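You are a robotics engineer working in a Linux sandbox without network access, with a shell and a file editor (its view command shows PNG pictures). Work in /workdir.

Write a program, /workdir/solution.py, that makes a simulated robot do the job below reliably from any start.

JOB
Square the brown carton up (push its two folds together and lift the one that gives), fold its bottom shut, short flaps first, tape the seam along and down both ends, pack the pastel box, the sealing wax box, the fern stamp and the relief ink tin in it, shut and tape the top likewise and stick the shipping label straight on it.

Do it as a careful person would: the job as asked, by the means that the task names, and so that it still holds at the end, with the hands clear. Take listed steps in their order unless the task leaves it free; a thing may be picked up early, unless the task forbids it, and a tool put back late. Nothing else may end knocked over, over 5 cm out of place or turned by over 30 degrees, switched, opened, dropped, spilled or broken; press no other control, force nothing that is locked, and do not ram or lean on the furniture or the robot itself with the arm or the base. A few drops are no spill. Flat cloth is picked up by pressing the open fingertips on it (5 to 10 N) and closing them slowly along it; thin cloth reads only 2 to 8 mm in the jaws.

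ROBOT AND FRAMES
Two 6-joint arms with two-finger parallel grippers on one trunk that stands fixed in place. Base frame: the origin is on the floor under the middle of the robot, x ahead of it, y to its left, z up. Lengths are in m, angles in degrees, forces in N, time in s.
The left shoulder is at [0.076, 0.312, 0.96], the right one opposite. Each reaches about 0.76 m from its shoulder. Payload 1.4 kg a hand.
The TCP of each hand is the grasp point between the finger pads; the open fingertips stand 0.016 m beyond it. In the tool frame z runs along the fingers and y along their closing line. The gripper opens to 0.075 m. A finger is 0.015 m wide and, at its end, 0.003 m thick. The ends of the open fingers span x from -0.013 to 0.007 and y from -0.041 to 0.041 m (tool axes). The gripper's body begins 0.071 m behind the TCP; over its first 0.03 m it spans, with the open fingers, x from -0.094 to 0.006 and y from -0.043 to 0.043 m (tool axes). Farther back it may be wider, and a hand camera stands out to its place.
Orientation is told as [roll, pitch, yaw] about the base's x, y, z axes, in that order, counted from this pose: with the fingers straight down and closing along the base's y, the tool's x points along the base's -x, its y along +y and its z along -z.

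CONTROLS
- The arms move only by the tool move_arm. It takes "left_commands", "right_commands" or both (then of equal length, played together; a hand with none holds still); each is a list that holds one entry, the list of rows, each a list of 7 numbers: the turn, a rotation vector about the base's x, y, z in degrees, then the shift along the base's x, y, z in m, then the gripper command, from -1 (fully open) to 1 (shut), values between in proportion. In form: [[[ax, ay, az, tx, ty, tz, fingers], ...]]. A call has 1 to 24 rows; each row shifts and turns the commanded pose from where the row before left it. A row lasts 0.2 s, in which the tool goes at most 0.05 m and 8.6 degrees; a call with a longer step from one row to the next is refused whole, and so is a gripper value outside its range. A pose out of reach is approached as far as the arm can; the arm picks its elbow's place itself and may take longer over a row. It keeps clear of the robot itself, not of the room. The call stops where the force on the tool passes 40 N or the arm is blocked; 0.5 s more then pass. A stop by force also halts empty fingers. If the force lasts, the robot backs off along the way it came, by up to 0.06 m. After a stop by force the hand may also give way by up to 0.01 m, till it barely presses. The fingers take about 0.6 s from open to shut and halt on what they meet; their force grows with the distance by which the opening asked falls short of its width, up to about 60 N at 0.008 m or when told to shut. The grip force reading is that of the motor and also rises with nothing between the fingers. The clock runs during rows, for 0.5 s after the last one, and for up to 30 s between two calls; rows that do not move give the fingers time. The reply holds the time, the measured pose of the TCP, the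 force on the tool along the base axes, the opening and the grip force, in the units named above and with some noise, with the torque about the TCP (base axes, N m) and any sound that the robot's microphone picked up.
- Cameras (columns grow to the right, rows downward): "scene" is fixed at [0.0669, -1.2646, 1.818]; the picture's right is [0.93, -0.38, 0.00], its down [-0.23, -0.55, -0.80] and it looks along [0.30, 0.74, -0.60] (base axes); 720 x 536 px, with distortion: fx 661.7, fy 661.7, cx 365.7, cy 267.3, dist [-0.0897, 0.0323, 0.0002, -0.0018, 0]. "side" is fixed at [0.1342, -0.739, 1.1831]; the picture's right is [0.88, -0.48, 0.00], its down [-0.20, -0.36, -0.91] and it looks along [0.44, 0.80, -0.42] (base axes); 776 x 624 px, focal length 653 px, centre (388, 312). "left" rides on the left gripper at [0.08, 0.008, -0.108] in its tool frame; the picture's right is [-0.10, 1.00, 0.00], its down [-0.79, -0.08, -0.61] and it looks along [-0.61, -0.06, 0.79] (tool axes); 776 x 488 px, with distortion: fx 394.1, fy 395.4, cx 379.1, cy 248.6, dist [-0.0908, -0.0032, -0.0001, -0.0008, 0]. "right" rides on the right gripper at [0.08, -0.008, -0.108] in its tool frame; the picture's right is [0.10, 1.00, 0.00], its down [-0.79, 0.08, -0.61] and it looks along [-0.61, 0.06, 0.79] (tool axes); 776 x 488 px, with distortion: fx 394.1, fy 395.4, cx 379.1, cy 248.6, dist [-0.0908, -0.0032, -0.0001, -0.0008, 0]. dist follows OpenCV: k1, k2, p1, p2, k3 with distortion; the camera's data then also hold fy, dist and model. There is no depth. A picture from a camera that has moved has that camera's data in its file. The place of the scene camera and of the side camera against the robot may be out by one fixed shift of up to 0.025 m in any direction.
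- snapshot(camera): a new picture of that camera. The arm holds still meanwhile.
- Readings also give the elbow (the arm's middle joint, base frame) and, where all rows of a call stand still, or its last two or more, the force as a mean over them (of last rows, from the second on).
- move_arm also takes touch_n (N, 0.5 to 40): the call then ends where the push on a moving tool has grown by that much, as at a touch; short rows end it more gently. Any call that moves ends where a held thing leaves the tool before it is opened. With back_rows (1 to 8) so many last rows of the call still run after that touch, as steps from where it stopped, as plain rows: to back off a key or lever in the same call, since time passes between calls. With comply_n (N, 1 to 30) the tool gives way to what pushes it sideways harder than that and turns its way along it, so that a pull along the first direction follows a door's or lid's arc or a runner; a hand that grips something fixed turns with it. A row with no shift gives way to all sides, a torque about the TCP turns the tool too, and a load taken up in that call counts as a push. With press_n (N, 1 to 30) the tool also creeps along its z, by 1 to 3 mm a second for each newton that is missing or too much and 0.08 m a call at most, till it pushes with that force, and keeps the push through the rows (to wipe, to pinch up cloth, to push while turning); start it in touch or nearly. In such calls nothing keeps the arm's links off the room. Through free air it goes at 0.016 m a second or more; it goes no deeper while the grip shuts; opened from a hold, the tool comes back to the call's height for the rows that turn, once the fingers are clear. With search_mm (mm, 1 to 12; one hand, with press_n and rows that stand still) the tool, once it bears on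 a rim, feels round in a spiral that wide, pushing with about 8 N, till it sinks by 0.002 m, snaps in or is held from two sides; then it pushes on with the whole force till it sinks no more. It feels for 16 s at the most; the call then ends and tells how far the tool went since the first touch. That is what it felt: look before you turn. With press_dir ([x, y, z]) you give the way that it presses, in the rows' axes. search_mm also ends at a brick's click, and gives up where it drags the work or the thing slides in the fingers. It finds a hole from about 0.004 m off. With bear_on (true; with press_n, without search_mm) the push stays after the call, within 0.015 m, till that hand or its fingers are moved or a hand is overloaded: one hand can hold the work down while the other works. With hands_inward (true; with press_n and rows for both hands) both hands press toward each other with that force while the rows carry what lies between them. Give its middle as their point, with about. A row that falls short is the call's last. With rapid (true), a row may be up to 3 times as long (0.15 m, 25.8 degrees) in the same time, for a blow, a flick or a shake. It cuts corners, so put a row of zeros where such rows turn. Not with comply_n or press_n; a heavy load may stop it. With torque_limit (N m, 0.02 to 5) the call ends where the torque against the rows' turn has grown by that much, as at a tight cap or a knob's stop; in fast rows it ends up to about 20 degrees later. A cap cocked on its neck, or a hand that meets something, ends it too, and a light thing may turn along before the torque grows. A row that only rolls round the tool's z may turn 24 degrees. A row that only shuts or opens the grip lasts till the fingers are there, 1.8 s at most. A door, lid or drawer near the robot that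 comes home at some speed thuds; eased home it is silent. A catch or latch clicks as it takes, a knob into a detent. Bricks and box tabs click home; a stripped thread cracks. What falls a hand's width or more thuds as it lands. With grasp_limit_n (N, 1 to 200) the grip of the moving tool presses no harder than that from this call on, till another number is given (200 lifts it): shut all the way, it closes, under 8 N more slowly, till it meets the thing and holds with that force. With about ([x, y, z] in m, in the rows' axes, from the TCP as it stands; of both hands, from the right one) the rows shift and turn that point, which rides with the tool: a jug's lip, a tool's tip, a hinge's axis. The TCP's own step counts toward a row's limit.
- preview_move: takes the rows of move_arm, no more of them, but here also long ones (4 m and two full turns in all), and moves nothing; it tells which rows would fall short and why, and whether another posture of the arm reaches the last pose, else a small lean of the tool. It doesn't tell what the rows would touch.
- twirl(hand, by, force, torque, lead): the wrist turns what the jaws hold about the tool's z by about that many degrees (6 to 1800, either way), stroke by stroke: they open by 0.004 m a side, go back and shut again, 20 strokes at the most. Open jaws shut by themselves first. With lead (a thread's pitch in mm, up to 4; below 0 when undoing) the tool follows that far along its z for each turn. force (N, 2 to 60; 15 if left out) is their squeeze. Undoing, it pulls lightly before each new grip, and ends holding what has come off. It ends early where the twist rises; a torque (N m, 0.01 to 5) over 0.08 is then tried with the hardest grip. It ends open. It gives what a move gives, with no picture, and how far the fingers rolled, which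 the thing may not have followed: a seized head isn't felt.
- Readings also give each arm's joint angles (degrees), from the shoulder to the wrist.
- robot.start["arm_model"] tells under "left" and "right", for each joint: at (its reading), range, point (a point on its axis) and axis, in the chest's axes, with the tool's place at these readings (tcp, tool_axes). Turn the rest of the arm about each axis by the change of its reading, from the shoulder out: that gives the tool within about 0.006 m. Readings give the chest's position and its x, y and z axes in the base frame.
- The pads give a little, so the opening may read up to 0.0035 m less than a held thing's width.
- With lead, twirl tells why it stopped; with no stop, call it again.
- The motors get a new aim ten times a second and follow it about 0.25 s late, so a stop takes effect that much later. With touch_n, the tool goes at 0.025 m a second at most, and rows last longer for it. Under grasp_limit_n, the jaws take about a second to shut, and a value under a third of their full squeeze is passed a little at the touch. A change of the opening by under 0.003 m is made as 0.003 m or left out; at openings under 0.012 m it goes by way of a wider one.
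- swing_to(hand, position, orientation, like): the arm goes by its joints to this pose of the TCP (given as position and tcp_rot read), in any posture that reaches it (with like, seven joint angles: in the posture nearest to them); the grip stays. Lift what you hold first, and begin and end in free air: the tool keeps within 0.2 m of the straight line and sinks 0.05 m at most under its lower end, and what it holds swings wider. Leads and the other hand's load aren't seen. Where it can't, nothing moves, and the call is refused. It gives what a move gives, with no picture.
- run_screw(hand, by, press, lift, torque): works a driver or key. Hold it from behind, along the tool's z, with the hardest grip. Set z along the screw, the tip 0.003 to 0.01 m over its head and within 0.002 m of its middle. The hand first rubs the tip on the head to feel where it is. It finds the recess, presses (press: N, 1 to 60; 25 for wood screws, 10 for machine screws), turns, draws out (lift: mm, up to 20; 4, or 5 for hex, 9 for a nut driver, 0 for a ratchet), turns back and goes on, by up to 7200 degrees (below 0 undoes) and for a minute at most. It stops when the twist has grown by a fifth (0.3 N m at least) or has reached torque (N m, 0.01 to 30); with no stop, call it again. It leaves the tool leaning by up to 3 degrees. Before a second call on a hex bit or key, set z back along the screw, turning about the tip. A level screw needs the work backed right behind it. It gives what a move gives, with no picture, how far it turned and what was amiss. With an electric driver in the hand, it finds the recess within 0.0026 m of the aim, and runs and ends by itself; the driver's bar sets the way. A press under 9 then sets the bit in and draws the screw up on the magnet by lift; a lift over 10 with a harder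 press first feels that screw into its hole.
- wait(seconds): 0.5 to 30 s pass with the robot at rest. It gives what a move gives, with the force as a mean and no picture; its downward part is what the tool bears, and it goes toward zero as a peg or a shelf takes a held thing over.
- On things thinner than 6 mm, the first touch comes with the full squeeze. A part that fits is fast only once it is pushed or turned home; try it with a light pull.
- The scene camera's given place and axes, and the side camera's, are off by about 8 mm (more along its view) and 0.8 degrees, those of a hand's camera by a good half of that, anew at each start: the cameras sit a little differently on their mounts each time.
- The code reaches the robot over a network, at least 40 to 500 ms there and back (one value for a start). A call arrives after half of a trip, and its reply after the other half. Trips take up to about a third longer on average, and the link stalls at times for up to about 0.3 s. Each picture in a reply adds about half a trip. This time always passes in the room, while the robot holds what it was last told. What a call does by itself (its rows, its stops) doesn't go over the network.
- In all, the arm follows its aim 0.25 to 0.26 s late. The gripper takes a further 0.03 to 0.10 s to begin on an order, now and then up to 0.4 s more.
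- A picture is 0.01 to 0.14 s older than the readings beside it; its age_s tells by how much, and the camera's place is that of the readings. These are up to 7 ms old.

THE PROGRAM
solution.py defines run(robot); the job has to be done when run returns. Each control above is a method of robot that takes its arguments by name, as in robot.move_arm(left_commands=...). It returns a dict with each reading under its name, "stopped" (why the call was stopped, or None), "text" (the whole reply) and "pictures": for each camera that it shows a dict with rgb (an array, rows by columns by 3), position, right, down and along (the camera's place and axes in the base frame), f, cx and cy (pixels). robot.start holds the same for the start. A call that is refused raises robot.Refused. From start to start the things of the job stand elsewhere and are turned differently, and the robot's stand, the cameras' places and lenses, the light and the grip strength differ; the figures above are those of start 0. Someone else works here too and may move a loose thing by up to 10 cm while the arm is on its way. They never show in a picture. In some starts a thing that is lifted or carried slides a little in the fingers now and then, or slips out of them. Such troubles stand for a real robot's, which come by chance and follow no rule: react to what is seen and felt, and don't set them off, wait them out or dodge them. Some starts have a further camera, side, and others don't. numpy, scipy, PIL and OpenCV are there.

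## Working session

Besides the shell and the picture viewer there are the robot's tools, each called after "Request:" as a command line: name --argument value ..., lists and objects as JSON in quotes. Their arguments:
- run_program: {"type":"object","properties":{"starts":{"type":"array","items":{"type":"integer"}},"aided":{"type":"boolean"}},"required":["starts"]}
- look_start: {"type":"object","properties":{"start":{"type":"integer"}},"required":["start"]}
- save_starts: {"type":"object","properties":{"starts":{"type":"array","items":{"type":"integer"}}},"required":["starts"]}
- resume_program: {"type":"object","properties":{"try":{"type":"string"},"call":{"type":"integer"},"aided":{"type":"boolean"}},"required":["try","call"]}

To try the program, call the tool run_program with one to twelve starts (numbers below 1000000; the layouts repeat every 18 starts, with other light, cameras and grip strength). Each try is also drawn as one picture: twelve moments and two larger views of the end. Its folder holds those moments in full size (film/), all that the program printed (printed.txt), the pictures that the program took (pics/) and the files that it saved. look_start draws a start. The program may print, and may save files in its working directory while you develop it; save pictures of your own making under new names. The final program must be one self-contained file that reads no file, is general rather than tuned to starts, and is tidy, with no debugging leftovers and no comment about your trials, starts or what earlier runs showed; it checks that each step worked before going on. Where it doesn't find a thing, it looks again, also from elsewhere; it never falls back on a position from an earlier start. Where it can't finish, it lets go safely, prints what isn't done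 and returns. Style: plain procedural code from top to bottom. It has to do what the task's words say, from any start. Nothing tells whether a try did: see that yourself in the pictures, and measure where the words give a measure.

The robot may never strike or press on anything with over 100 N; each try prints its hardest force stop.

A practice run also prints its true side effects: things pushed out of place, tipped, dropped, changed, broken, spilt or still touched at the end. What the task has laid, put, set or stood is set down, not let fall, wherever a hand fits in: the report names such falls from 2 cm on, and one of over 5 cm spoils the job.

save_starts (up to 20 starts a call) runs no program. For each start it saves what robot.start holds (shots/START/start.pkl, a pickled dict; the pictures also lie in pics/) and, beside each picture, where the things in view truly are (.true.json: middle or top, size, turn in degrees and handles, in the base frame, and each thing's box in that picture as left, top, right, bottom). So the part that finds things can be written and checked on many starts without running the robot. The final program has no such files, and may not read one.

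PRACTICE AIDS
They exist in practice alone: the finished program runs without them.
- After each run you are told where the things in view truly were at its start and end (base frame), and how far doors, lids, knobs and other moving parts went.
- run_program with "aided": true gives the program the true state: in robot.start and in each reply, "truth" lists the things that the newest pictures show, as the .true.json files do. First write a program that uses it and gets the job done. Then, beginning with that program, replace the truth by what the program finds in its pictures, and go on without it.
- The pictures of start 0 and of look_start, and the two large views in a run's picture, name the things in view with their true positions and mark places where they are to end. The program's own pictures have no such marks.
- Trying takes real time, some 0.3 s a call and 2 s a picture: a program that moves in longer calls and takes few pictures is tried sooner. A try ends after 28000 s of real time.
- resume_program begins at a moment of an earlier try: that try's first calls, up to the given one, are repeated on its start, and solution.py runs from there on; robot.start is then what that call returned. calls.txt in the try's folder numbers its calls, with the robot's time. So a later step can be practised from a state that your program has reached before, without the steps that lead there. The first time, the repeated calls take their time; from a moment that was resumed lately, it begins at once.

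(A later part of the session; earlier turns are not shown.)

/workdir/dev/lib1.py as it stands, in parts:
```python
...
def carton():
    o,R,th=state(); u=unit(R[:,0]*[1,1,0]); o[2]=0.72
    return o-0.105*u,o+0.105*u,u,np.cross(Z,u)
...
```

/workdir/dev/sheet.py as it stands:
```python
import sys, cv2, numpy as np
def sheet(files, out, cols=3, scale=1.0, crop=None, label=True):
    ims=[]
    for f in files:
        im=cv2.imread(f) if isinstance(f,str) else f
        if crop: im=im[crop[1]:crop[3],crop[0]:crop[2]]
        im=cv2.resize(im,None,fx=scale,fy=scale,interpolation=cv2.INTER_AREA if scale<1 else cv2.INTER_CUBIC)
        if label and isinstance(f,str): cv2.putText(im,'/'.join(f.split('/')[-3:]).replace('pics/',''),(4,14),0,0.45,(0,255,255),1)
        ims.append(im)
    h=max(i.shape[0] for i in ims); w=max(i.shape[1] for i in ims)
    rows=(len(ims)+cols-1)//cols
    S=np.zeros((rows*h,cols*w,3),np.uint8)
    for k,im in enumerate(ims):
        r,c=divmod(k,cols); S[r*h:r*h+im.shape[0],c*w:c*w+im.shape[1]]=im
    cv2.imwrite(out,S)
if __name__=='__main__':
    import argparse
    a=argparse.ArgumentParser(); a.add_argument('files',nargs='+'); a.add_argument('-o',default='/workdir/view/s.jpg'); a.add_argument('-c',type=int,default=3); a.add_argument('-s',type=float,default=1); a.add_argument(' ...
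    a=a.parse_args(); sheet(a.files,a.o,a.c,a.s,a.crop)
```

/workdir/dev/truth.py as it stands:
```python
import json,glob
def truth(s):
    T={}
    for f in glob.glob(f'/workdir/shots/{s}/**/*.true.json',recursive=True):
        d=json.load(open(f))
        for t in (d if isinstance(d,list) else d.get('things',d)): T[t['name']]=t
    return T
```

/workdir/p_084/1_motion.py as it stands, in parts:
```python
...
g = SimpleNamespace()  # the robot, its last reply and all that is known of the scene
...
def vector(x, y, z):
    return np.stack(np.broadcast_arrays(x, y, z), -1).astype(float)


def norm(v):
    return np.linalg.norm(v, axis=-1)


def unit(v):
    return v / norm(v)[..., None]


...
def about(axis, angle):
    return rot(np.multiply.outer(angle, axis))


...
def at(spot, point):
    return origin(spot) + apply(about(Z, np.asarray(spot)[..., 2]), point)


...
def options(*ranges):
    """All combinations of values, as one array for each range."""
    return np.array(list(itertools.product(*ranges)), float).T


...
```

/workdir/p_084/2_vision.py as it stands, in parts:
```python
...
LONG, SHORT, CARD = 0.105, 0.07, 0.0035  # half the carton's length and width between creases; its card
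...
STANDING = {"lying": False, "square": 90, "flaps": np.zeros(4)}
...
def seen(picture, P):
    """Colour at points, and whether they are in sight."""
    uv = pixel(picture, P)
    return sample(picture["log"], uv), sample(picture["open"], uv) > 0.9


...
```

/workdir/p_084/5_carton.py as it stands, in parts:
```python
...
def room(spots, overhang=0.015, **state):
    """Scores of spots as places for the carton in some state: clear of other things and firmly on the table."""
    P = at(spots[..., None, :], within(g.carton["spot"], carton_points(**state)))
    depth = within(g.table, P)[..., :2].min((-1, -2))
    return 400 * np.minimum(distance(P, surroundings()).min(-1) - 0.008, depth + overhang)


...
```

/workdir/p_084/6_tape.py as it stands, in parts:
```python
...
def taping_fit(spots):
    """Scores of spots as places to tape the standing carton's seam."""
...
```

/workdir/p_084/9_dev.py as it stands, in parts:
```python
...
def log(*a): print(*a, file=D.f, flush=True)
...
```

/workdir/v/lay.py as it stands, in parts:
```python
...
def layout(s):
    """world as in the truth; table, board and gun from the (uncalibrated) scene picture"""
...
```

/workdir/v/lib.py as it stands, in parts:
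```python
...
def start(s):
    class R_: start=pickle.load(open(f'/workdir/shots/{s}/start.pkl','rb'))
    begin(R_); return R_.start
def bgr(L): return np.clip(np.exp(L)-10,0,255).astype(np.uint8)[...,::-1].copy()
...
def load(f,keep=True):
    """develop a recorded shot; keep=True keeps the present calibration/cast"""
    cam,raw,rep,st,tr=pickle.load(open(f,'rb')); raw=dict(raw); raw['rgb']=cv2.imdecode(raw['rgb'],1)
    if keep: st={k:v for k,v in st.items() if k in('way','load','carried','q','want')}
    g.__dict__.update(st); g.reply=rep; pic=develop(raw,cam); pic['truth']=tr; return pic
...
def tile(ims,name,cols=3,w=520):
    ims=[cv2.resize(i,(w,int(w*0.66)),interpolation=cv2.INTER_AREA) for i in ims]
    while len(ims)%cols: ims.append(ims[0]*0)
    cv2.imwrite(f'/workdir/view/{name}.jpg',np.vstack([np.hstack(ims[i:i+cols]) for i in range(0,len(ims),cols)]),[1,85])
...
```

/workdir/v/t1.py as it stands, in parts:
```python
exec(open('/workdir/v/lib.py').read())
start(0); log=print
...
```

Request:
run_program --starts '[87,88,81,73,85]'

```text
start 87: the program ran to its end; ended at 1336 s after 688 calls; force stops 0; side effects: none; picture: runs/084_start87/film.png
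truly, at the start (base frame, m): brown carton middle [0.441, -0.167, 0.722], turned -108.0 degrees; pastel box middle [0.305, 0.122, 0.731], turned -93.0 degrees; brown carton inside top [0.398, -0.154, 0.793], turned -108.0 degrees; sealing wax box middle [0.306, 0.044, 0.73], turned 2.0 degrees; fern stamp middle [0.411, 0.14, 0.732], turned -95.0 degrees; relief ink tin middle [0.304, -0.03, 0.737], turned -106.0 degrees; shipping label middle [0.519, 0.109, 0.795], turned -97.0 degrees; label feeder middle [0.557, 0.104, 0.757], turned -97.0 degrees; brown carton back bottom flap middle [0.315, -0.274, 0.731], turned to 0.0 degrees (shut 90.0, open 0.0); brown carton front bottom flap middle [0.358, -0.141, 0.722], turned to 0.0 degrees (shut 90.0, open 0.0); brown carton left bottom flap middle [0.373, -0.109, 0.728], turned to 0.0 degrees (shut 90.0, open 0.0); brown carton right bottom flap middle [0.308, -0.308, 0.724], turned to -0.0 degrees (shut 90.0, open 0.0); brown carton back wall middle [0.397, -0.3, 0.731], turned to 178.0 degrees (shut 90.0, open 0.0); brown carton left wall middle [0.451, -0.134, 0.728], turned to 2.0 degrees (shut 90.0, open 0.0); brown carton right wall middle [0.387, -0.334, 0.724], turned to 2.0 degrees (shut 90.0, open 0.0); brown carton back top flap middle [0.48, -0.327, 0.731], turned to 0.0 degrees (shut 90.0, open 0.0)
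truly, at the end (base frame, m): brown carton middle [0.497, -0.17, 0.773], turned -53.0 degrees; pastel box middle [0.392, -0.176, 0.738], turned 41.0 degrees; brown carton inside top [0.44, -0.214, 0.728], turned -53.0 degrees; sealing wax box middle [0.459, -0.279, 0.737], turned 32.0 degrees; fern stamp middle [0.412, -0.238, 0.735], turned 126.0 degrees; relief ink tin middle [0.421, -0.233, 0.765], turned -81.0 degrees; shipping label middle [0.415, -0.23, 0.825], turned -139.0 degrees; brown carton back top flap middle [0.414, -0.239, 0.823], turned to 90.0 degrees (shut 90.0, open 0.0); brown carton back wall middle [0.385, -0.261, 0.772], turned to 92.0 degrees (shut 90.0, open 0.0); brown carton right top flap middle [0.483, -0.273, 0.819], turned to 89.8 degrees (shut 90.0, open 0.0); brown carton left top flap middle [0.399, -0.158, 0.819], turned to 89.8 degrees (shut 90.0, open 0.0); red tape gun middle [0.396, -0.497, 0.749], turned 5.0 degrees; brown carton front top flap middle [0.468, -0.192, 0.823], turned to 90.2 degrees (shut 90.0, open 0.0); brown carton right wall middle [0.506, -0.301, 0.772], turned to 88.0 degrees (shut 90.0, open 0.0); brown carton back bottom flap middle [0.414, -0.239, 0.722], turned to 89.9 degrees (shut 90.0, open 0.0); brown carton left wall middle [0.376, -0.131, 0.772], turned to 88.0 degrees (shut 90.0, open 0.0)
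truly, parts that move: brown carton back bottom flap turns from 90 (shut) to 0 (open) degrees: 0 at the start, -6.9 to 90.3 on the way, 89.9 at the end; brown carton front bottom flap turns from 90 (shut) to 0 (open) degrees: 0 at the start, -4.5 to 90.3 on the way, 89.9 at the end; brown carton left bottom flap turns from 90 (shut) to 0 (open) degrees: 0 at the start, -0.9 to 145.1 on the way, 89.7 at the end; brown carton right bottom flap turns from 90 (shut) to 0 (open) degrees: -0 at the start, -0.1 to 140.5 on the way, 89.7 at the end; brown carton back wall turns from 90 (shut) to 0 (open) degrees: 178 at the start, 45 to 178 on the way, 92 at the end; brown carton left wall turns from 90 (shut) to 0 (open) degrees: 2 at the start, 2 to 135 on the way, 88 at the end; brown carton right wall turns from 90 (shut) to 0 (open) degrees: 2 at the start, 2 to 135 on the way, 88 at the end; brown carton back top flap turns from 90 (shut) to 0 (open) degrees: 0 at the start, -1.9 to 90.3 on the way, 90 at the end
The job is done.

start 88: the program ran to its end; ended at 1584 s after 693 calls; force stops 0; side effects: none; picture: runs/084_start88/film.png
truly, at the start (base frame, m): brown carton middle [0.412, -0.166, 0.722], turned -81.0 degrees; pastel box middle [0.335, 0.123, 0.731], turned -16.0 degrees; brown carton inside top [0.368, -0.173, 0.793], turned -81.0 degrees; sealing wax box middle [0.26, 0.02, 0.73], turned -70.0 degrees; fern stamp middle [0.44, 0.143, 0.732], turned -149.0 degrees; relief ink tin middle [0.364, 0.0, 0.737], turned -28.0 degrees; shipping label middle [0.522, 0.069, 0.795], turned -83.0 degrees; brown carton left bottom flap middle [0.325, -0.144, 0.728], turned to 0.0 degrees (shut 90.0, open 0.0); brown carton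 front bottom flap middle [0.326, -0.179, 0.722], turned to 0.0 degrees (shut 90.0, open 0.0); brown carton left wall middle [0.407, -0.132, 0.728], turned to 2.0 degrees (shut 90.0, open 0.0); brown carton back bottom flap middle [0.347, -0.318, 0.731], turned to 0.0 degrees (shut 90.0, open 0.0); brown carton left top flap middle [0.488, -0.119, 0.728], turned to 0.0 degrees (shut 90.0, open 0.0); brown carton back wall middle [0.433, -0.305, 0.731], turned to 178.0 degrees (shut 90.0, open 0.0); brown carton front top flap middle [0.497, -0.153, 0.722], turned to 0.0 degrees (shut 90.0, open 0.0); brown carton right bottom flap middle [0.356, -0.352, 0.724], turned to -0.0 degrees (shut 90.0, open 0.0); brown carton right wall middle [0.438, -0.34, 0.724], turned to 2.0 degrees (shut 90.0, open 0.0)
truly, at the end (base frame, m): brown carton middle [0.499, -0.196, 0.773], turned -50.0 degrees; pastel box middle [0.393, -0.208, 0.738], turned 49.0 degrees; brown carton inside top [0.445, -0.242, 0.728], turned -50.0 degrees; sealing wax box middle [0.468, -0.308, 0.737], turned 34.0 degrees; fern stamp middle [0.418, -0.263, 0.735], turned -50.0 degrees; relief ink tin middle [0.43, -0.254, 0.765], turned 14.0 degrees; shipping label middle [0.417, -0.262, 0.825], turned -140.0 degrees; brown carton back top flap middle [0.421, -0.271, 0.823], turned to 89.9 degrees (shut 90.0, open 0.0); brown carton back wall middle [0.394, -0.294, 0.772], turned to 92.8 degrees (shut 90.0, open 0.0); red tape gun middle [0.436, -0.483, 0.749], turned 17.0 degrees; brown carton right top flap middle [0.492, -0.3, 0.819], turned to 89.9 degrees (shut 90.0, open 0.0); brown carton left top flap middle [0.402, -0.189, 0.819], turned to 89.9 degrees (shut 90.0, open 0.0); brown carton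 front top flap middle [0.472, -0.219, 0.823], turned to 90.2 degrees (shut 90.0, open 0.0); brown carton back bottom flap middle [0.422, -0.27, 0.722], turned to 89.9 degrees (shut 90.0, open 0.0); brown carton right wall middle [0.516, -0.326, 0.772], turned to 87.2 degrees (shut 90.0, open 0.0); brown carton left wall middle [0.377, -0.163, 0.772], turned to 87.2 degrees (shut 90.0, open 0.0)
truly, parts that move: brown carton left bottom flap turns from 90 (shut) to 0 (open) degrees: 0 at the start, -1.5 to 146.1 on the way, 89.7 at the end; brown carton front bottom flap turns from 90 (shut) to 0 (open) degrees: 0 at the start, -3.6 to 90.3 on the way, 89.9 at the end; brown carton left wall turns from 90 (shut) to 0 (open) degrees: 2 at the start, 2 to 135 on the way, 87.2 at the end; brown carton back bottom flap turns from 90 (shut) to 0 (open) degrees: 0 at the start, -7.6 to 90.3 on the way, 89.9 at the end; brown carton left top flap turns from 90 (shut) to 0 (open) degrees: 0 at the start, -1.9 to 146 on the way, 89.9 at the end; brown carton back wall turns from 90 (shut) to 0 (open) degrees: 178 at the start, 45 to 178 on the way, 92.8 at the end; brown carton front top flap turns from 90 (shut) to 0 (open) degrees: 0 at the start, -10.3 to 90.3 on the way, 90.2 at the end; brown carton right bottom flap turns from 90 (shut) to 0 (open) degrees: -0 at the start, -0.1 to 145.3 on the way, 89.7 at the end
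The job is done.

start 81: the program ran to its end; ended at 1403 s after 701 calls; force stops 0; side effects: none; picture: runs/084_start81/film.png
truly, at the start (base frame, m): brown carton middle [0.3, -0.177, 0.722], turned -76.0 degrees; pastel box middle [0.278, 0.121, 0.731], turned -163.0 degrees; brown carton inside top [0.256, -0.188, 0.793], turned -76.0 degrees; sealing wax box middle [0.373, 0.152, 0.73], turned 88.0 degrees; fern stamp middle [0.444, 0.014, 0.732], turned -23.0 degrees; relief ink tin middle [0.354, 0.032, 0.737], turned -22.0 degrees; shipping label middle [0.558, 0.068, 0.795], turned -95.0 degrees; brown carton back wall middle [0.334, -0.313, 0.731], turned to 178.0 degrees (shut 90.0, open 0.0); brown carton left wall middle [0.291, -0.143, 0.728], turned to 2.0 degrees (shut 90.0, open 0.0); brown carton front top flap middle [0.383, -0.157, 0.722], turned to 0.0 degrees (shut 90.0, open 0.0); brown carton left top flap middle [0.371, -0.123, 0.728], turned to 0.0 degrees (shut 90.0, open 0.0); brown carton back top flap middle [0.417, -0.292, 0.731], turned to 0.0 degrees (shut 90.0, open 0.0); brown carton front bottom flap middle [0.216, -0.198, 0.722], turned to 0.0 degrees (shut 90.0, open 0.0); brown carton left bottom flap middle [0.211, -0.163, 0.728], turned to 0.0 degrees (shut 90.0, open 0.0); brown carton back bottom flap middle [0.25, -0.334, 0.731], turned to 0.0 degrees (shut 90.0, open 0.0); brown carton right wall middle [0.342, -0.348, 0.724], turned to 2.0 degrees (shut 90.0, open 0.0)
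truly, at the end (base frame, m): brown carton middle [0.508, -0.169, 0.772], turned -50.0 degrees; pastel box middle [0.408, -0.178, 0.738], turned 44.0 degrees; brown carton inside top [0.453, -0.215, 0.728], turned -50.0 degrees; sealing wax box middle [0.483, -0.274, 0.737], turned 34.0 degrees; fern stamp middle [0.434, -0.232, 0.735], turned 130.0 degrees; relief ink tin middle [0.433, -0.229, 0.765], turned 15.0 degrees; shipping label middle [0.424, -0.238, 0.825], turned -141.0 degrees; brown carton back top flap middle [0.43, -0.244, 0.823], turned to 90.0 degrees (shut 90.0, open 0.0); brown carton back wall middle [0.403, -0.267, 0.772], turned to 92.8 degrees (shut 90.0, open 0.0); brown carton left top flap middle [0.41, -0.162, 0.819], turned to 89.9 degrees (shut 90.0, open 0.0); brown carton right top flap middle [0.5, -0.273, 0.819], turned to 89.9 degrees (shut 90.0, open 0.0); brown carton front top flap middle [0.481, -0.192, 0.823], turned to 90.2 degrees (shut 90.0, open 0.0); brown carton left wall middle [0.386, -0.136, 0.772], turned to 87.2 degrees (shut 90.0, open 0.0); brown carton back bottom flap middle [0.43, -0.244, 0.722], turned to 89.9 degrees (shut 90.0, open 0.0); brown carton right wall middle [0.525, -0.299, 0.772], turned to 87.2 degrees (shut 90.0, open 0.0); brown carton left bottom flap middle [0.41, -0.162, 0.725], turned to 89.7 degrees (shut 90.0, open 0.0)
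truly, parts that move: brown carton back wall turns from 90 (shut) to 0 (open) degrees: 178 at the start, 45 to 178 on the way, 92.8 at the end; brown carton left wall turns from 90 (shut) to 0 (open) degrees: 2 at the start, 2 to 135 on the way, 87.2 at the end; brown carton front top flap turns from 90 (shut) to 0 (open) degrees: 0 at the start, -9.8 to 90.3 on the way, 90.2 at the end; brown carton left top flap turns from 90 (shut) to 0 (open) degrees: 0 at the start, -1.5 to 145.3 on the way, 89.9 at the end; brown carton back top flap turns from 90 (shut) to 0 (open) degrees: 0 at the start, -0.9 to 90.3 on the way, 90 at the end; brown carton front bottom flap turns from 90 (shut) to 0 (open) degrees: 0 at the start, -2.8 to 90.3 on the way, 90 at the end; brown carton left bottom flap turns from 90 (shut) to 0 (open) degrees: 0 at the start, -1.1 to 145.7 on the way, 89.7 at the end; brown carton back bottom flap turns from 90 (shut) to 0 (open) degrees: 0 at the start, -6.6 to 90.3 on the way, 89.9 at the end
The job is done.

start 73: the program ran to its end; ended at 1385 s after 711 calls; force stops 0; side effects: none; picture: runs/084_start73/film.png
truly, at the start (base frame, m): brown carton middle [0.414, -0.113, 0.722], turned -71.0 degrees; pastel box middle [0.323, 0.197, 0.731], turned 119.0 degrees; brown carton inside top [0.372, -0.128, 0.793], turned -71.0 degrees; sealing wax box middle [0.35, 0.089, 0.73], turned 68.0 degrees; fern stamp middle [0.433, 0.186, 0.732], turned -158.0 degrees; relief ink tin middle [0.449, 0.107, 0.737], turned -83.0 degrees; shipping label middle [0.572, 0.153, 0.795], turned -117.0 degrees; brown carton front bottom flap middle [0.333, -0.141, 0.722], turned to 0.0 degrees (shut 90.0, open 0.0);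 brown carton left bottom flap middle [0.325, -0.107, 0.728], turned to 0.0 degrees (shut 90.0, open 0.0); brown carton back bottom flap middle [0.379, -0.273, 0.731], turned to 0.0 degrees (shut 90.0, open 0.0); brown carton left wall middle [0.403, -0.08, 0.728], turned to 2.0 degrees (shut 90.0, open 0.0); brown carton back wall middle [0.46, -0.245, 0.731], turned to 178.0 degrees (shut 90.0, open 0.0); brown carton right bottom flap middle [0.394, -0.305, 0.724], turned to -0.0 degrees (shut 90.0, open 0.0); brown carton right wall middle [0.472, -0.278, 0.724], turned to 2.0 degrees (shut 90.0, open 0.0); brown carton front top flap middle [0.496, -0.085, 0.722], turned to 0.0 degrees (shut 90.0, open 0.0); brown carton left top flap middle [0.481, -0.053, 0.728], turned to 0.0 degrees (shut 90.0, open 0.0)
truly, at the end (base frame, m): brown carton middle [0.508, -0.09, 0.772], turned -48.0 degrees; pastel box middle [0.409, -0.102, 0.738], turned -135.0 degrees; brown carton inside top [0.455, -0.138, 0.728], turned -48.0 degrees; sealing wax box middle [0.487, -0.2, 0.737], turned 38.0 degrees; fern stamp middle [0.435, -0.161, 0.735], turned -54.0 degrees; relief ink tin middle [0.437, -0.156, 0.765], turned 95.0 degrees; shipping label middle [0.426, -0.162, 0.825], turned -140.0 degrees; brown carton back top flap middle [0.433, -0.167, 0.823], turned to 90.0 degrees (shut 90.0, open 0.0); brown carton back wall middle [0.406, -0.191, 0.772], turned to 92.8 degrees (shut 90.0, open 0.0); brown carton right top flap middle [0.504, -0.195, 0.819], turned to 89.9 degrees (shut 90.0, open 0.0); brown carton left top flap middle [0.411, -0.087, 0.819], turned to 89.9 degrees (shut 90.0, open 0.0); brown carton front top flap middle [0.482, -0.114, 0.823], turned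 to 90.2 degrees (shut 90.0, open 0.0); brown carton back bottom flap middle [0.433, -0.167, 0.722], turned to 90.0 degrees (shut 90.0, open 0.0); brown carton right wall middle [0.529, -0.22, 0.772], turned to 87.2 degrees (shut 90.0, open 0.0); brown carton left wall middle [0.386, -0.062, 0.772], turned to 87.2 degrees (shut 90.0, open 0.0); red tape gun middle [0.481, -0.431, 0.749], turned 17.0 degrees
truly, parts that move: brown carton front bottom flap turns from 90 (shut) to 0 (open) degrees: 0 at the start, -2.8 to 90.4 on the way, 90 at the end; brown carton left bottom flap turns from 90 (shut) to 0 (open) degrees: 0 at the start, 0 to 145.5 on the way, 89.7 at the end; brown carton back bottom flap turns from 90 (shut) to 0 (open) degrees: 0 at the start, -9.4 to 90.3 on the way, 90 at the end; brown carton left wall turns from 90 (shut) to 0 (open) degrees: 2 at the start, 2 to 135 on the way, 87.2 at the end; brown carton back wall turns from 90 (shut) to 0 (open) degrees: 178 at the start, 45 to 178 on the way, 92.8 at the end; brown carton right bottom flap turns from 90 (shut) to 0 (open) degrees: -0 at the start, -0.1 to 145.2 on the way, 89.7 at the end; brown carton right wall turns from 90 (shut) to 0 (open) degrees: 2 at the start, 2 to 135 on the way, 87.2 at the end; brown carton front top flap turns from 90 (shut) to 0 (open) degrees: 0 at the start, -9 to 90.3 on the way, 90.2 at the end
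The job is done.

start 85: the program ran to its end; ended at 347 s after 169 calls; force stops 0; side effects: none; picture: runs/084_start85/film.png
truly, at the start (base frame, m): brown carton middle [0.483, -0.11, 0.722], turned -142.0 degrees; pastel box middle [0.566, 0.185, 0.731], turned -98.0 degrees; brown carton inside top [0.455, -0.076, 0.793], turned -142.0 degrees; sealing wax box middle [0.429, 0.13, 0.73], turned 164.0 degrees; fern stamp middle [0.644, 0.111, 0.732], turned 32.0 degrees; relief ink tin middle [0.563, 0.044, 0.737], turned 6.0 degrees; shipping label middle [0.672, 0.01, 0.795], turned -135.0 degrees; brown carton back wall middle [0.374, -0.198, 0.731], turned to 178.0 degrees (shut 90.0, open 0.0); brown carton back top flap middle [0.427, -0.265, 0.731], turned to 0.0 degrees (shut 90.0, open 0.0); brown carton back bottom flap middle [0.32, -0.13, 0.731], turned to 0.0 degrees (shut 90.0, open 0.0); brown carton right bottom flap middle [0.295, -0.155, 0.724], turned to -0.0 degrees (shut 90.0, open 0.0); brown carton front top flap middle [0.537, -0.178, 0.722], turned to 0.0 degrees (shut 90.0, open 0.0); brown carton left wall middle [0.511, -0.089, 0.728], turned to 2.0 degrees (shut 90.0, open 0.0); brown carton front bottom flap middle [0.429, -0.043, 0.722], turned to 0.0 degrees (shut 90.0, open 0.0); brown carton left top flap middle [0.562, -0.153, 0.728], turned to 0.0 degrees (shut 90.0, open 0.0); leaflet middle [0.602, -0.358, 0.853], turned -135.0 degrees
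truly, at the end (base frame, m): brown carton middle [0.483, -0.11, 0.722], turned -142.0 degrees; pastel box middle [0.513, 0.214, 0.731], turned 13.0 degrees; brown carton inside top [0.455, -0.076, 0.793], turned -142.0 degrees; sealing wax box middle [0.428, 0.126, 0.73], turned 166.0 degrees; fern stamp middle [0.644, 0.111, 0.732], turned 32.0 degrees; relief ink tin middle [0.563, 0.044, 0.737], turned 6.0 degrees; shipping label middle [0.672, 0.01, 0.795], turned -135.0 degrees; brown carton left bottom flap middle [0.459, -0.024, 0.728], turned to 0.0 degrees (shut 90.0, open 0.0); brown carton front bottom flap middle [0.429, -0.043, 0.722], turned to 0.0 degrees (shut 90.0, open 0.0); brown carton left wall middle [0.511, -0.089, 0.728], turned to 2.0 degrees (shut 90.0, open 0.0); brown carton back bottom flap middle [0.32, -0.13, 0.731], turned to 0.0 degrees (shut 90.0, open 0.0); red tape gun middle [0.159, -0.349, 0.749], turned -35.0 degrees; brown carton right bottom flap middle [0.295, -0.155, 0.724], turned to -0.0 degrees (shut 90.0, open 0.0); label feeder middle [0.699, -0.017, 0.757], turned -135.0 degrees; brown carton left top flap middle [0.562, -0.153, 0.728], turned to 0.0 degrees (shut 90.0, open 0.0); brown carton front top flap middle [0.537, -0.178, 0.722], turned to 0.0 degrees (shut 90.0, open 0.0)
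truly, parts that move: brown carton back wall turns from 90 (shut) to 0 (open) degrees: 178 at the start, 178 to 178 on the way, 178 at the end; brown carton back top flap turns from 90 (shut) to 0 (open) degrees: 0 at the start, 0 to 0 on the way, 0 at the end; brown carton back bottom flap turns from 90 (shut) to 0 (open) degrees: 0 at the start, 0 to 0 on the way, 0 at the end; brown carton right bottom flap turns from 90 (shut) to 0 (open) degrees: -0 at the start, -0 to -0 on the way, -0 at the end; brown carton front top flap turns from 90 (shut) to 0 (open) degrees: 0 at the start, 0 to 0 on the way, 0 at the end; brown carton left wall turns from 90 (shut) to 0 (open) degrees: 2 at the start, 2 to 2 on the way, 2 at the end; brown carton front bottom flap turns from 90 (shut) to 0 (open) degrees: 0 at the start, 0 to 0 on the way, 0 at the end; brown carton left top flap turns from 90 (shut) to 0 (open) degrees: 0 at the start, 0 to 0 on the way, 0 at the end
shift: the hand does not hold what it should
shift: no way within reach to set the sealing wax box down
shift: no way within reach to set the sealing wax box down
shift: no way within reach to set the sealing wax box down
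shift: no way within reach to set the sealing wax box down
Giving up: shift
Not done: squaring the carton up, shutting and taping its bottom, packing the pastel box, packing the sealing wax box, packing the fern stamp, packing the relief ink tin, shutting and taping its top, sticking the label on
```

```bash
cd /workdir; cp -r p p_084; for s in 87 88 81 73; do echo "#### $s"; cat runs/084_start$s/printed.txt; grep -E "RETRY|lack|SWING|  heard|leans|roll shift|stuck|label turn|   ledge" runs/084_start$s/log.txt | cut -c1-260; grep "^==" runs/084_start$s/log.txt | tail -1; done; python3 -c "
import cv2,numpy as np
ims=[]
for s in (87,88,81,73):
    a=cv2.imread(f'/workdir/runs/084_start{s}/film.png'); ims.append(a[600:])
cv2.imwrite('/workdir/view/t2.jpg',np.vstack(ims))"
```

```text
#### 87
The job is done.
   ledge 0.011524539609886158 -0.0013104158426336771 0.0024737281092636065
   lack left 9
   roll shift 4.400000000000078 0.41327286
   roll shift 1.0408340855860843e-13 0.48597288
   heard ['rip', 'rip'] ['rip', 'rip', 'rip', 'rip', 'rip', 'rip', 'rip', 'rip', 'rip', 'rip'] ['rip', 'rip', 'rip']
   leans [np.float64(25.0), np.float64(55.0)]
   lack left 7
   roll shift 3.800000000000081 0.42384863
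   roll shift -0.799999999999891 0.5622678
   heard ['rip', 'rip'] ['rip', 'rip', 'rip', 'rip', 'rip', 'rip', 'rip', 'rip', 'rip', 'rip'] ['rip', 'rip', 'snap', 'rip']
   label turn [  0.515   0.108 -11.5  ] [ 0.522  0.106 -7.   ]
   stuck [  0.416  -0.232 -50.07 ] 3.7538304462919925 {'centre': array([0., 0., 0.]), 'tilt': 0}
== 25 return_gun  t=1313.1 real=2443
#### 88
The job is done.
   ledge 0.013267447768784807 -0.0031804773098737865 0.0028317729945060988
   lack left 10
   roll shift 4.400000000000078 0.49020338
   roll shift -2.3999999999998813 0.58120155
   heard ['rip'] ['rip', 'rip', 'rip', 'rip', 'rip', 'rip', 'rip', 'rip', 'rip', 'rip'] ['rip', 'rip']
   leans [np.float64(30.0), np.float64(60.0)]
   lack left 6
   roll shift 4.600000000000076 0.49875498
   roll shift -1.5999999999998862 0.6071634
   heard ['rip'] ['rip', 'rip', 'rip', 'rip', 'rip', 'rip', 'rip', 'rip', 'rip', 'rip'] ['rip', 'rip', 'snap', 'rip']
   label turn [0.517 0.069 8.5  ] [0.522 0.07  5.5  ]
   stuck [  0.417  -0.261 -49.024] 0.5414144232327729 {'centre': array([0., 0., 0.]), 'tilt': 0}
== 25 return_gun  t=1555.0 real=2843
#### 81
The job is done.
   ledge 0.012176709983249155 -0.001469513747553696 0.002758412383924269
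   lack left 9
   roll shift 5.000000000000074 0.49696422
   roll shift -2.999999999999878 0.58063436
   heard ['rip', 'rip'] ['rip', 'rip', 'rip', 'rip', 'rip', 'rip', 'rip', 'rip', 'rip', 'rip'] ['rip', 'rip', 'rip']
   leans [np.float64(30.0), np.float64(60.0)]
   lack left 6
   roll shift 2.6000000000000885 0.536082
   roll shift -0.3999999999998935 0.6534097
   heard ['rip', 'snap', 'rip', 'snap', 'rip'] ['rip', 'rip', 'rip', 'rip', 'rip', 'rip', 'rip', 'rip', 'rip', 'rip'] ['rip', 'rip', 'rip']
   label turn [ 0.556  0.07  -1.5  ] [ 0.56   0.071 -4.5  ]
   stuck [  0.422  -0.239 -51.667] -3.1079139596677194 {'centre': array([0., 0., 0.]), 'tilt': 0}
== 25 return_gun  t=1382.0 real=2582
#### 73
The job is done.
   ledge 0.011454007177845709 -0.005162310260942564 0.003177183239215897
   lack left 7
   roll shift 4.00000000000008 0.5957594
   roll shift -1.1999999999998887 0.6188736
   heard ['rip', 'rip'] ['rip', 'rip', 'rip', 'rip', 'rip', 'rip', 'rip', 'rip', 'rip', 'rip'] ['rip', 'rip', 'rip']
   leans [np.float64(25.0), np.float64(55.0)]
   lack left 7
   roll shift 6.200000000000067 0.576354
   roll shift -0.9999999999998899 0.6249342
   heard ['rip', 'rip'] ['rip', 'rip', 'rip', 'rip', 'rip', 'rip', 'rip', 'rip', 'rip'] ['rip', 'rip', 'rip']
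   label turn [  0.562   0.151 -25.5  ] [  0.571   0.155 -27.   ]
   stuck [  0.423  -0.16  -48.983] -1.849397847114858 {'centre': array([0., 0., 0.]), 'tilt': 0}
== 25 return_gun  t=1360.7 real=2567
```

View /workdir/view/t2.jpg

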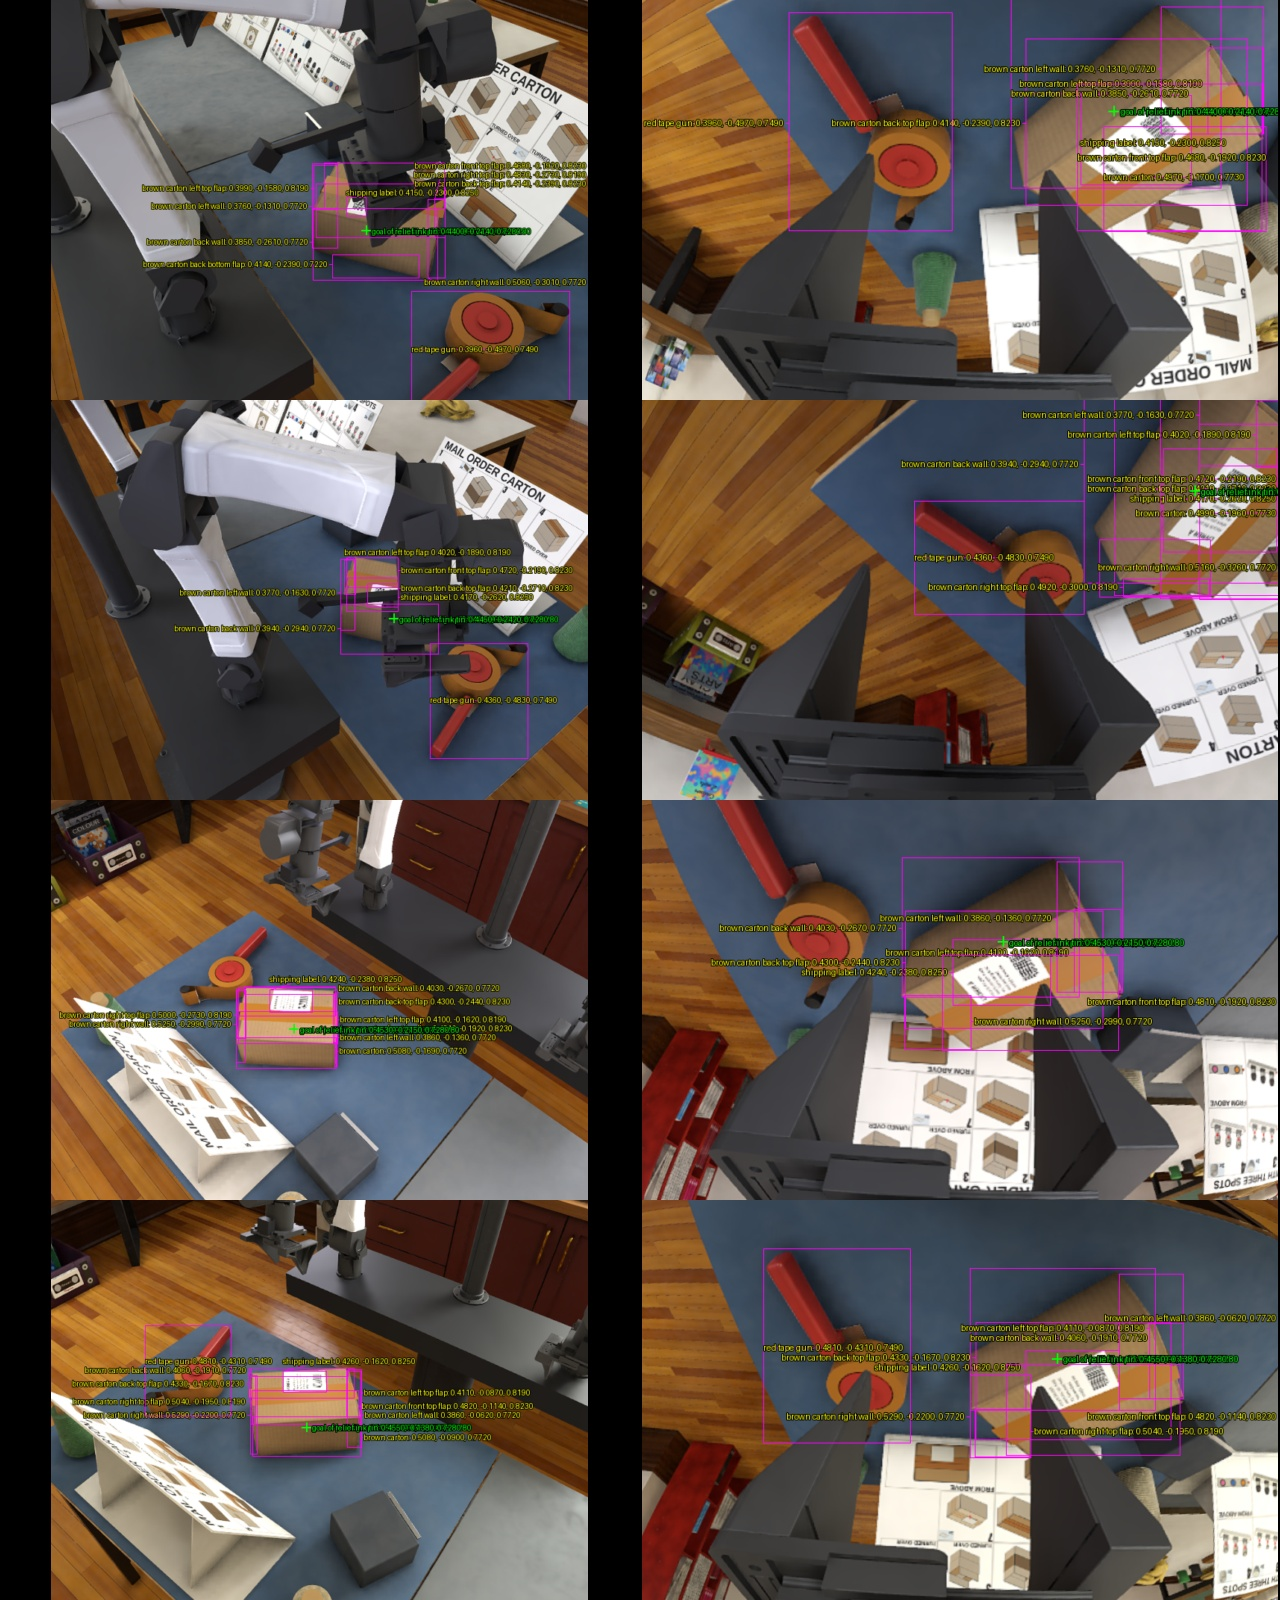

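```bash
cd /workdir; cat > /tmp/a.py <<'E'
exec(open('/workdir/v/lib.py').read())
start(0); D=SimpleNamespace(); log=print
ims=[]
for s in sys.argv[2:]:
    run=f'{sys.argv[1]}_start{s}'
    L=open(f'/workdir/runs/{run}/log.txt').read().split('\n')
    k=[i for i,l in enumerate(L) if l.startswith('   heard')][-1]
    ns=[int(l.split()[1]) for l in L[k:] if l.startswith('   shot')]
    best={}
    for n in ns:
        pic=load(f'/workdir/runs/{run}/shot{n:03d}.pkl',False); spot=g.carton['spot']; eye=pic['pose'][0]
        for side in (1,-1):
            P=at(spot,vector(np.arange(-0.085,0.085,0.0005)[None]*-side,side*(LONG+CARD),np.arange(0.12,-0.01,-0.0005)[:,None]))
            c,ok=seen(pic,P); d=eye-P.mean((0,1)); facing_=side*(about(Z,spot[2])@Y)@unit(d)
            sc=ok.mean()**3*facing_*pic['f']/norm(d)
            if sc>best.get(side,(-9e9,))[0]: best[side]=(sc,n,bgr(c))
    for side in (-1,1): im=cv2.convertScaleAbs(best[side][2],alpha=1.5); cv2.putText(im,f'{s} {"right" if side<0 else "left"} end #{best[side][1]}',(4,14),0,0.5,(255,255,255)); ims.append(im)
tile(ims,'t2',4,400)
E
cp /tmp/a.py v/ends.py; python3 v/ends.py 084 87 88 81 73
```

```text
(no output)
```

View /workdir/view/t2.jpg

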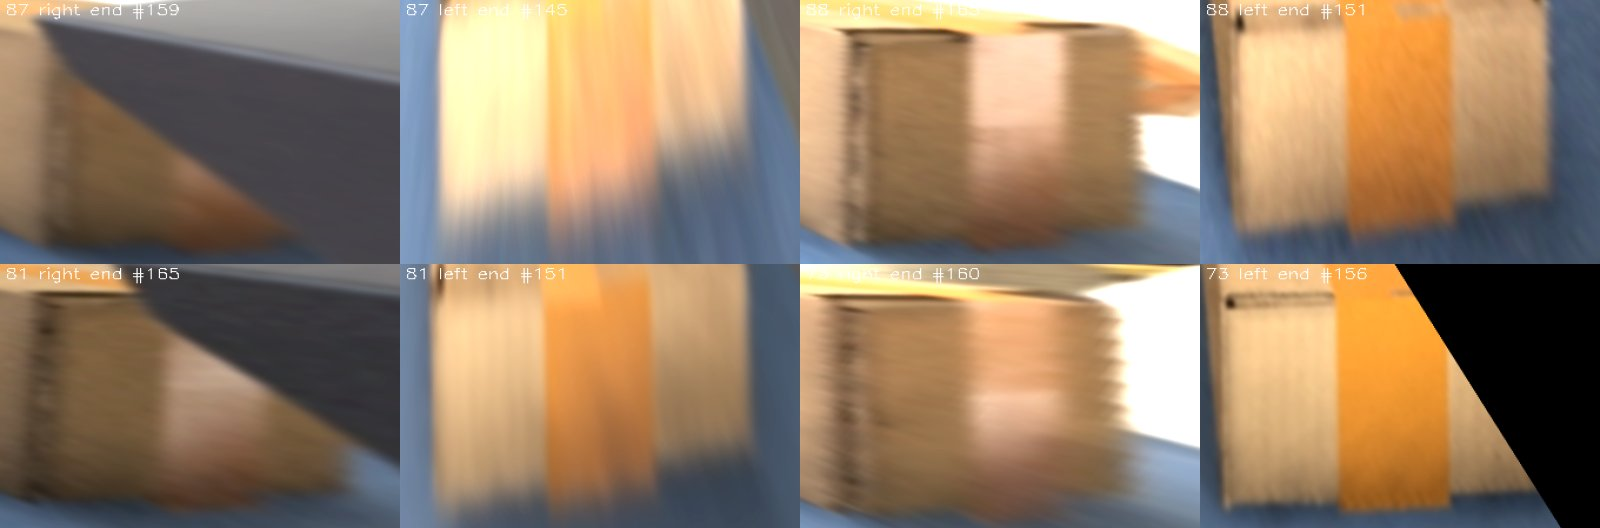

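```bash
cd /workdir; grep -E "^table|^errors" runs/084_start85/log.txt | cut -c1-200; python3 - <<'E'
import json,glob
for s in (13,17):
    T={}
    for f in glob.glob(f'/workdir/shots/{s}/pics/*.true.json'):
        d=json.load(open(f)); d=d if isinstance(d,list) else d.get('things',d)
        for t in d: T[t['name']]=t
    for n,t in T.items():
        if not n.startswith('brown'): print(s,n,t.get('centre'),t.get('size'),t.get('yaw'),t.get('handles'))
E
cat > /tmp/a.py <<'E'
exec(open('/workdir/v/lay.py').read())
for s in (13,17):
  layout(s); g.goods={}; g.gun=None
  for foot in (0,90):
    g.carton={**g.carton,**STANDING,'foot':foot}
    spots=options(np.arange(0.3,0.6,0.02),np.arange(-0.3,0.2,0.02),range(10,90,6)).T
    r=room(spots,0.035,**STANDING,foot=foot); spots=spots[r>0]
    sc=taping_fit(spots); i=np.argsort(-sc)[:5]; print(s,foot,[(spots[k].round(2).tolist(),round(sc[k],1)) for k in i])
E
python3 /tmp/a.py
```

```text
table [ -0.051  -0.273 -45.   ] board 0.42999999999999994 gun [  0.03   -0.26  -40.183] feeder [  0.668   0.009 -43.5  ] offsets [ 0.7  0.   0.1 -3.   0.2 -2.1] [-0.7  0.1  0.8 -0.9  0.3 -2.3]
errors relief 561,42 pastel 564,182 sealing 429,130 fern 639,109 shipping 668,9
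13 pastel box [0.566, 0.185, 0.731] [0.085, 0.048, 0.022] -98.0 None
13 sealing wax box [0.429, 0.13, 0.73] [0.075, 0.036, 0.02] 164.0 None
13 fern stamp [0.644, 0.111, 0.732] [0.044, 0.056, 0.024] 32.0 None
13 relief ink tin [0.563, 0.044, 0.737] [0.05, 0.05, 0.035] 6.0 None
13 shipping label [0.672, 0.01, 0.795] [0.06, 0.09, 0.0] -135.0 None
17 pastel box [0.423, 0.172, 0.731] [0.085, 0.048, 0.022] 30.0 None
17 sealing wax box [0.547, 0.087, 0.73] [0.075, 0.036, 0.02] 74.0 None
17 fern stamp [0.56, -0.103, 0.732] [0.044, 0.056, 0.024] -99.0 None
17 relief ink tin [0.464, 0.035, 0.737] [0.05, 0.05, 0.035] -41.0 None
17 shipping label [0.615, 0.007, 0.795] [0.06, 0.09, 0.0] -125.0 None
13 0 [([0.44, -0.06, 52.0], np.float64(0.8)), ([0.44, -0.08, 52.0], np.float64(-2.3)), ([0.46, -0.06, 52.0], np.float64(-2.6)), ([0.42, -0.1, 46.0], np.float64(-2.6)), ([0.44, -0.04, 52.0], np.float64(-4.0))]
13 90 [([0.44, 0.0, 58.0], np.float64(-4.5)), ([0.44, -0.02, 58.0], np.float64(-4.5)), ([0.44, -0.04, 58.0], np.float64(-5.5)), ([0.44, -0.02, 52.0], np.float64(-7.4)), ([0.44, -0.04, 52.0], np.float64(-7.7))]
17 0 [([0.44, -0.02, 58.0], np.float64(-6.3)), ([0.42, -0.04, 52.0], np.float64(-8.4)), ([0.42, -0.04, 58.0], np.float64(-9.8)), ([0.42, -0.02, 58.0], np.float64(-9.8)), ([0.42, 0.0, 58.0], np.float64(-9.9))]
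17 90 [([0.42, 0.02, 58.0], np.float64(-13.6)), ([0.42, 0.0, 58.0], np.float64(-13.6)), ([0.42, 0.0, 64.0], np.float64(-13.6)), ([0.42, 0.02, 64.0], np.float64(-16.3)), ([0.42, 0.0, 52.0], np.float64(-16.7))]
```

```bash
cd /workdir; dev/mk final; cat > dev/lint.py <<'E'
import ast,re,builtins
src=open('/workdir/solution.py').read(); tree=ast.parse(src)
loads=[n.id for n in ast.walk(tree) if isinstance(n,ast.Name) and isinstance(n.ctx,ast.Load)]
top=set()
for n in tree.body:
    if isinstance(n,(ast.FunctionDef,ast.ClassDef)): top.add(n.name)
    elif isinstance(n,(ast.Import,ast.ImportFrom)): top|={(a.asname or a.name) for a in n.names}
    else: top|={m.id for m in ast.walk(n) if isinstance(m,ast.Name) and isinstance(m.ctx,ast.Store)}
print('unused globals',[t for t in top if t not in loads and t!='run'])
for f in tree.body:
    if isinstance(f,ast.FunctionDef):
        st={m.id for m in ast.walk(f) if isinstance(m,ast.Name) and isinstance(m.ctx,ast.Store)}|{a.arg for a in ast.walk(f) if isinstance(a,ast.arg)}|{m.name for m in ast.walk(f) if isinstance(m,(ast.FunctionDef,ast.ExceptHandler)) and m is not f and m.name}
        ld={m.id for m in ast.walk(f) if isinstance(m,ast.Name) and isinstance(m.ctx,ast.Load)}
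        if st-ld-{'_'}: print(f.name,'unused',st-ld-{'_'})
        u=ld-st-top-set(dir(builtins))
        if u: print(f.name,'UNDEFINED',u)
print('long',[(i+1,len(l)) for i,l in enumerate(src.split('\n')) if len(l)>120]); print(len(src.split('\n')),'lines')
E
python3 dev/lint.py; sed -n 1,30p solution.py; grep -n "#" solution.py | grep -v "# ----" | cut -c1-170
```

```text
unused globals []
free_spots unused {'hand'}
drag unused {'x'}
long [(923, 122), (971, 130), (1246, 133), (1256, 150), (1376, 121), (1430, 121), (1437, 129), (1543, 124), (1646, 123), (1684, 127), (2027, 129), (2077, 122), (2162, 123), (2248, 123)]
2310 lines
"""Makes up a carton, packs it, tapes it shut and labels it, with two soft arms.

Lengths are in m, angles in degrees, forces in N.  A pose is (position, rotation matrix) and may carry a
third entry, the force that the hand is to exert.  A spot is (x, y, yaw) on the table.  Most helpers take
stacks of their arguments too, so that many candidates can be rated at once.
"""
import itertools
import re
from functools import partial
from types import SimpleNamespace

import cv2
import numpy as np
from scipy.optimize import least_squares
from scipy.spatial.transform import Rotation

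X, Y, Z = np.eye(3)
ZERO = np.zeros(3)
TABLE = 0.72
SIDE = {"left": 1, "right": -1}
OTHER = {"left": "right", "right": "left"}
g = SimpleNamespace()  # the robot, its last reply and all that is known of the scene


class Trouble(Exception):
    """A step did not work."""


class GiveUp(Exception):
    """A step did not work in several tries."""
22:g = SimpleNamespace()  # the robot, its last reply and all that is known of the scene
150:STIFFNESS = np.array([80, 80, 80, 10, 10, 10.0])  # N m per radian
151:FRICTION = np.array([0.25, 0.85, 0.5, 0.62, 0.52, 0.4])  # how far each joint trails its aim
152:MOST_TURN, MOST_SHIFT = 16.5, 0.078  # an arm counts as blocked where its tool trails the aim by much more
153:MOST_SAG = 0.04  # likewise in free air, so the lead that overcomes friction is taken back at the end of a move
155:         (38, 0, 0), (25, 25, 15)]  # turns of shoulder, elbow and wrist that raise the hand
156:EMPTY = (0, ZERO, 0.014 * Z)  # a hand's load: weight, centre of gravity, working point
158:                         (-0.035, 0, -0.05, 0.024)])  # x, y from the pad, z, radius
163:KNEE = np.r_[np.zeros(6), 0.05, 0.037, 0.025, 0.012, 0]  # how far the forearm stands out from the line of its joints
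482:LONG, SHORT, CARD = 0.105, 0.07, 0.0035  # half the carton's length and width between creases; its card
483:LONG_CREASE, SHORT_CREASE, FLAP = 0.0507, 0.0467, 0.0712  # creases from the carton's middle; flap length
484:TUBE, BODY = LONG_CREASE + FLAP, 0.0535  # half the carton's height with flaps out, and with flaps shut
485:BLUE, BROWN = np.array([4.39, 4.6, 4.81]), np.array([5.06, 4.86, 4.54])  # table and card, as log RGB
489:LABEL = (0.09, 0.06, 0.075)  # its length, its width, and its height on the feeder
490:HUB, ROLLER = np.array([0.1894, 0.0265, 0]), np.array([0.295, -0.032, 0])  # from the end of the gun's handle
491:GUN_HEIGHT = 0.029  # of its middle, where it lies
1277:LEDGE = np.array([-0.121, 0.07, 0])  # where the lower layer of the flat carton juts out under the upper one
1865:    g.carried["right"][0, 3] = 0.075  # the handle has to pass well clear of the left elbow
1934:    g.carton = carton  # from so close by it is seen less exactly than before
2019:         "fern stamp": (-0.035, 0, 0.056), "relief ink tin": (-0.029, 0, 0.066)}  # of the hand, in the carton
```

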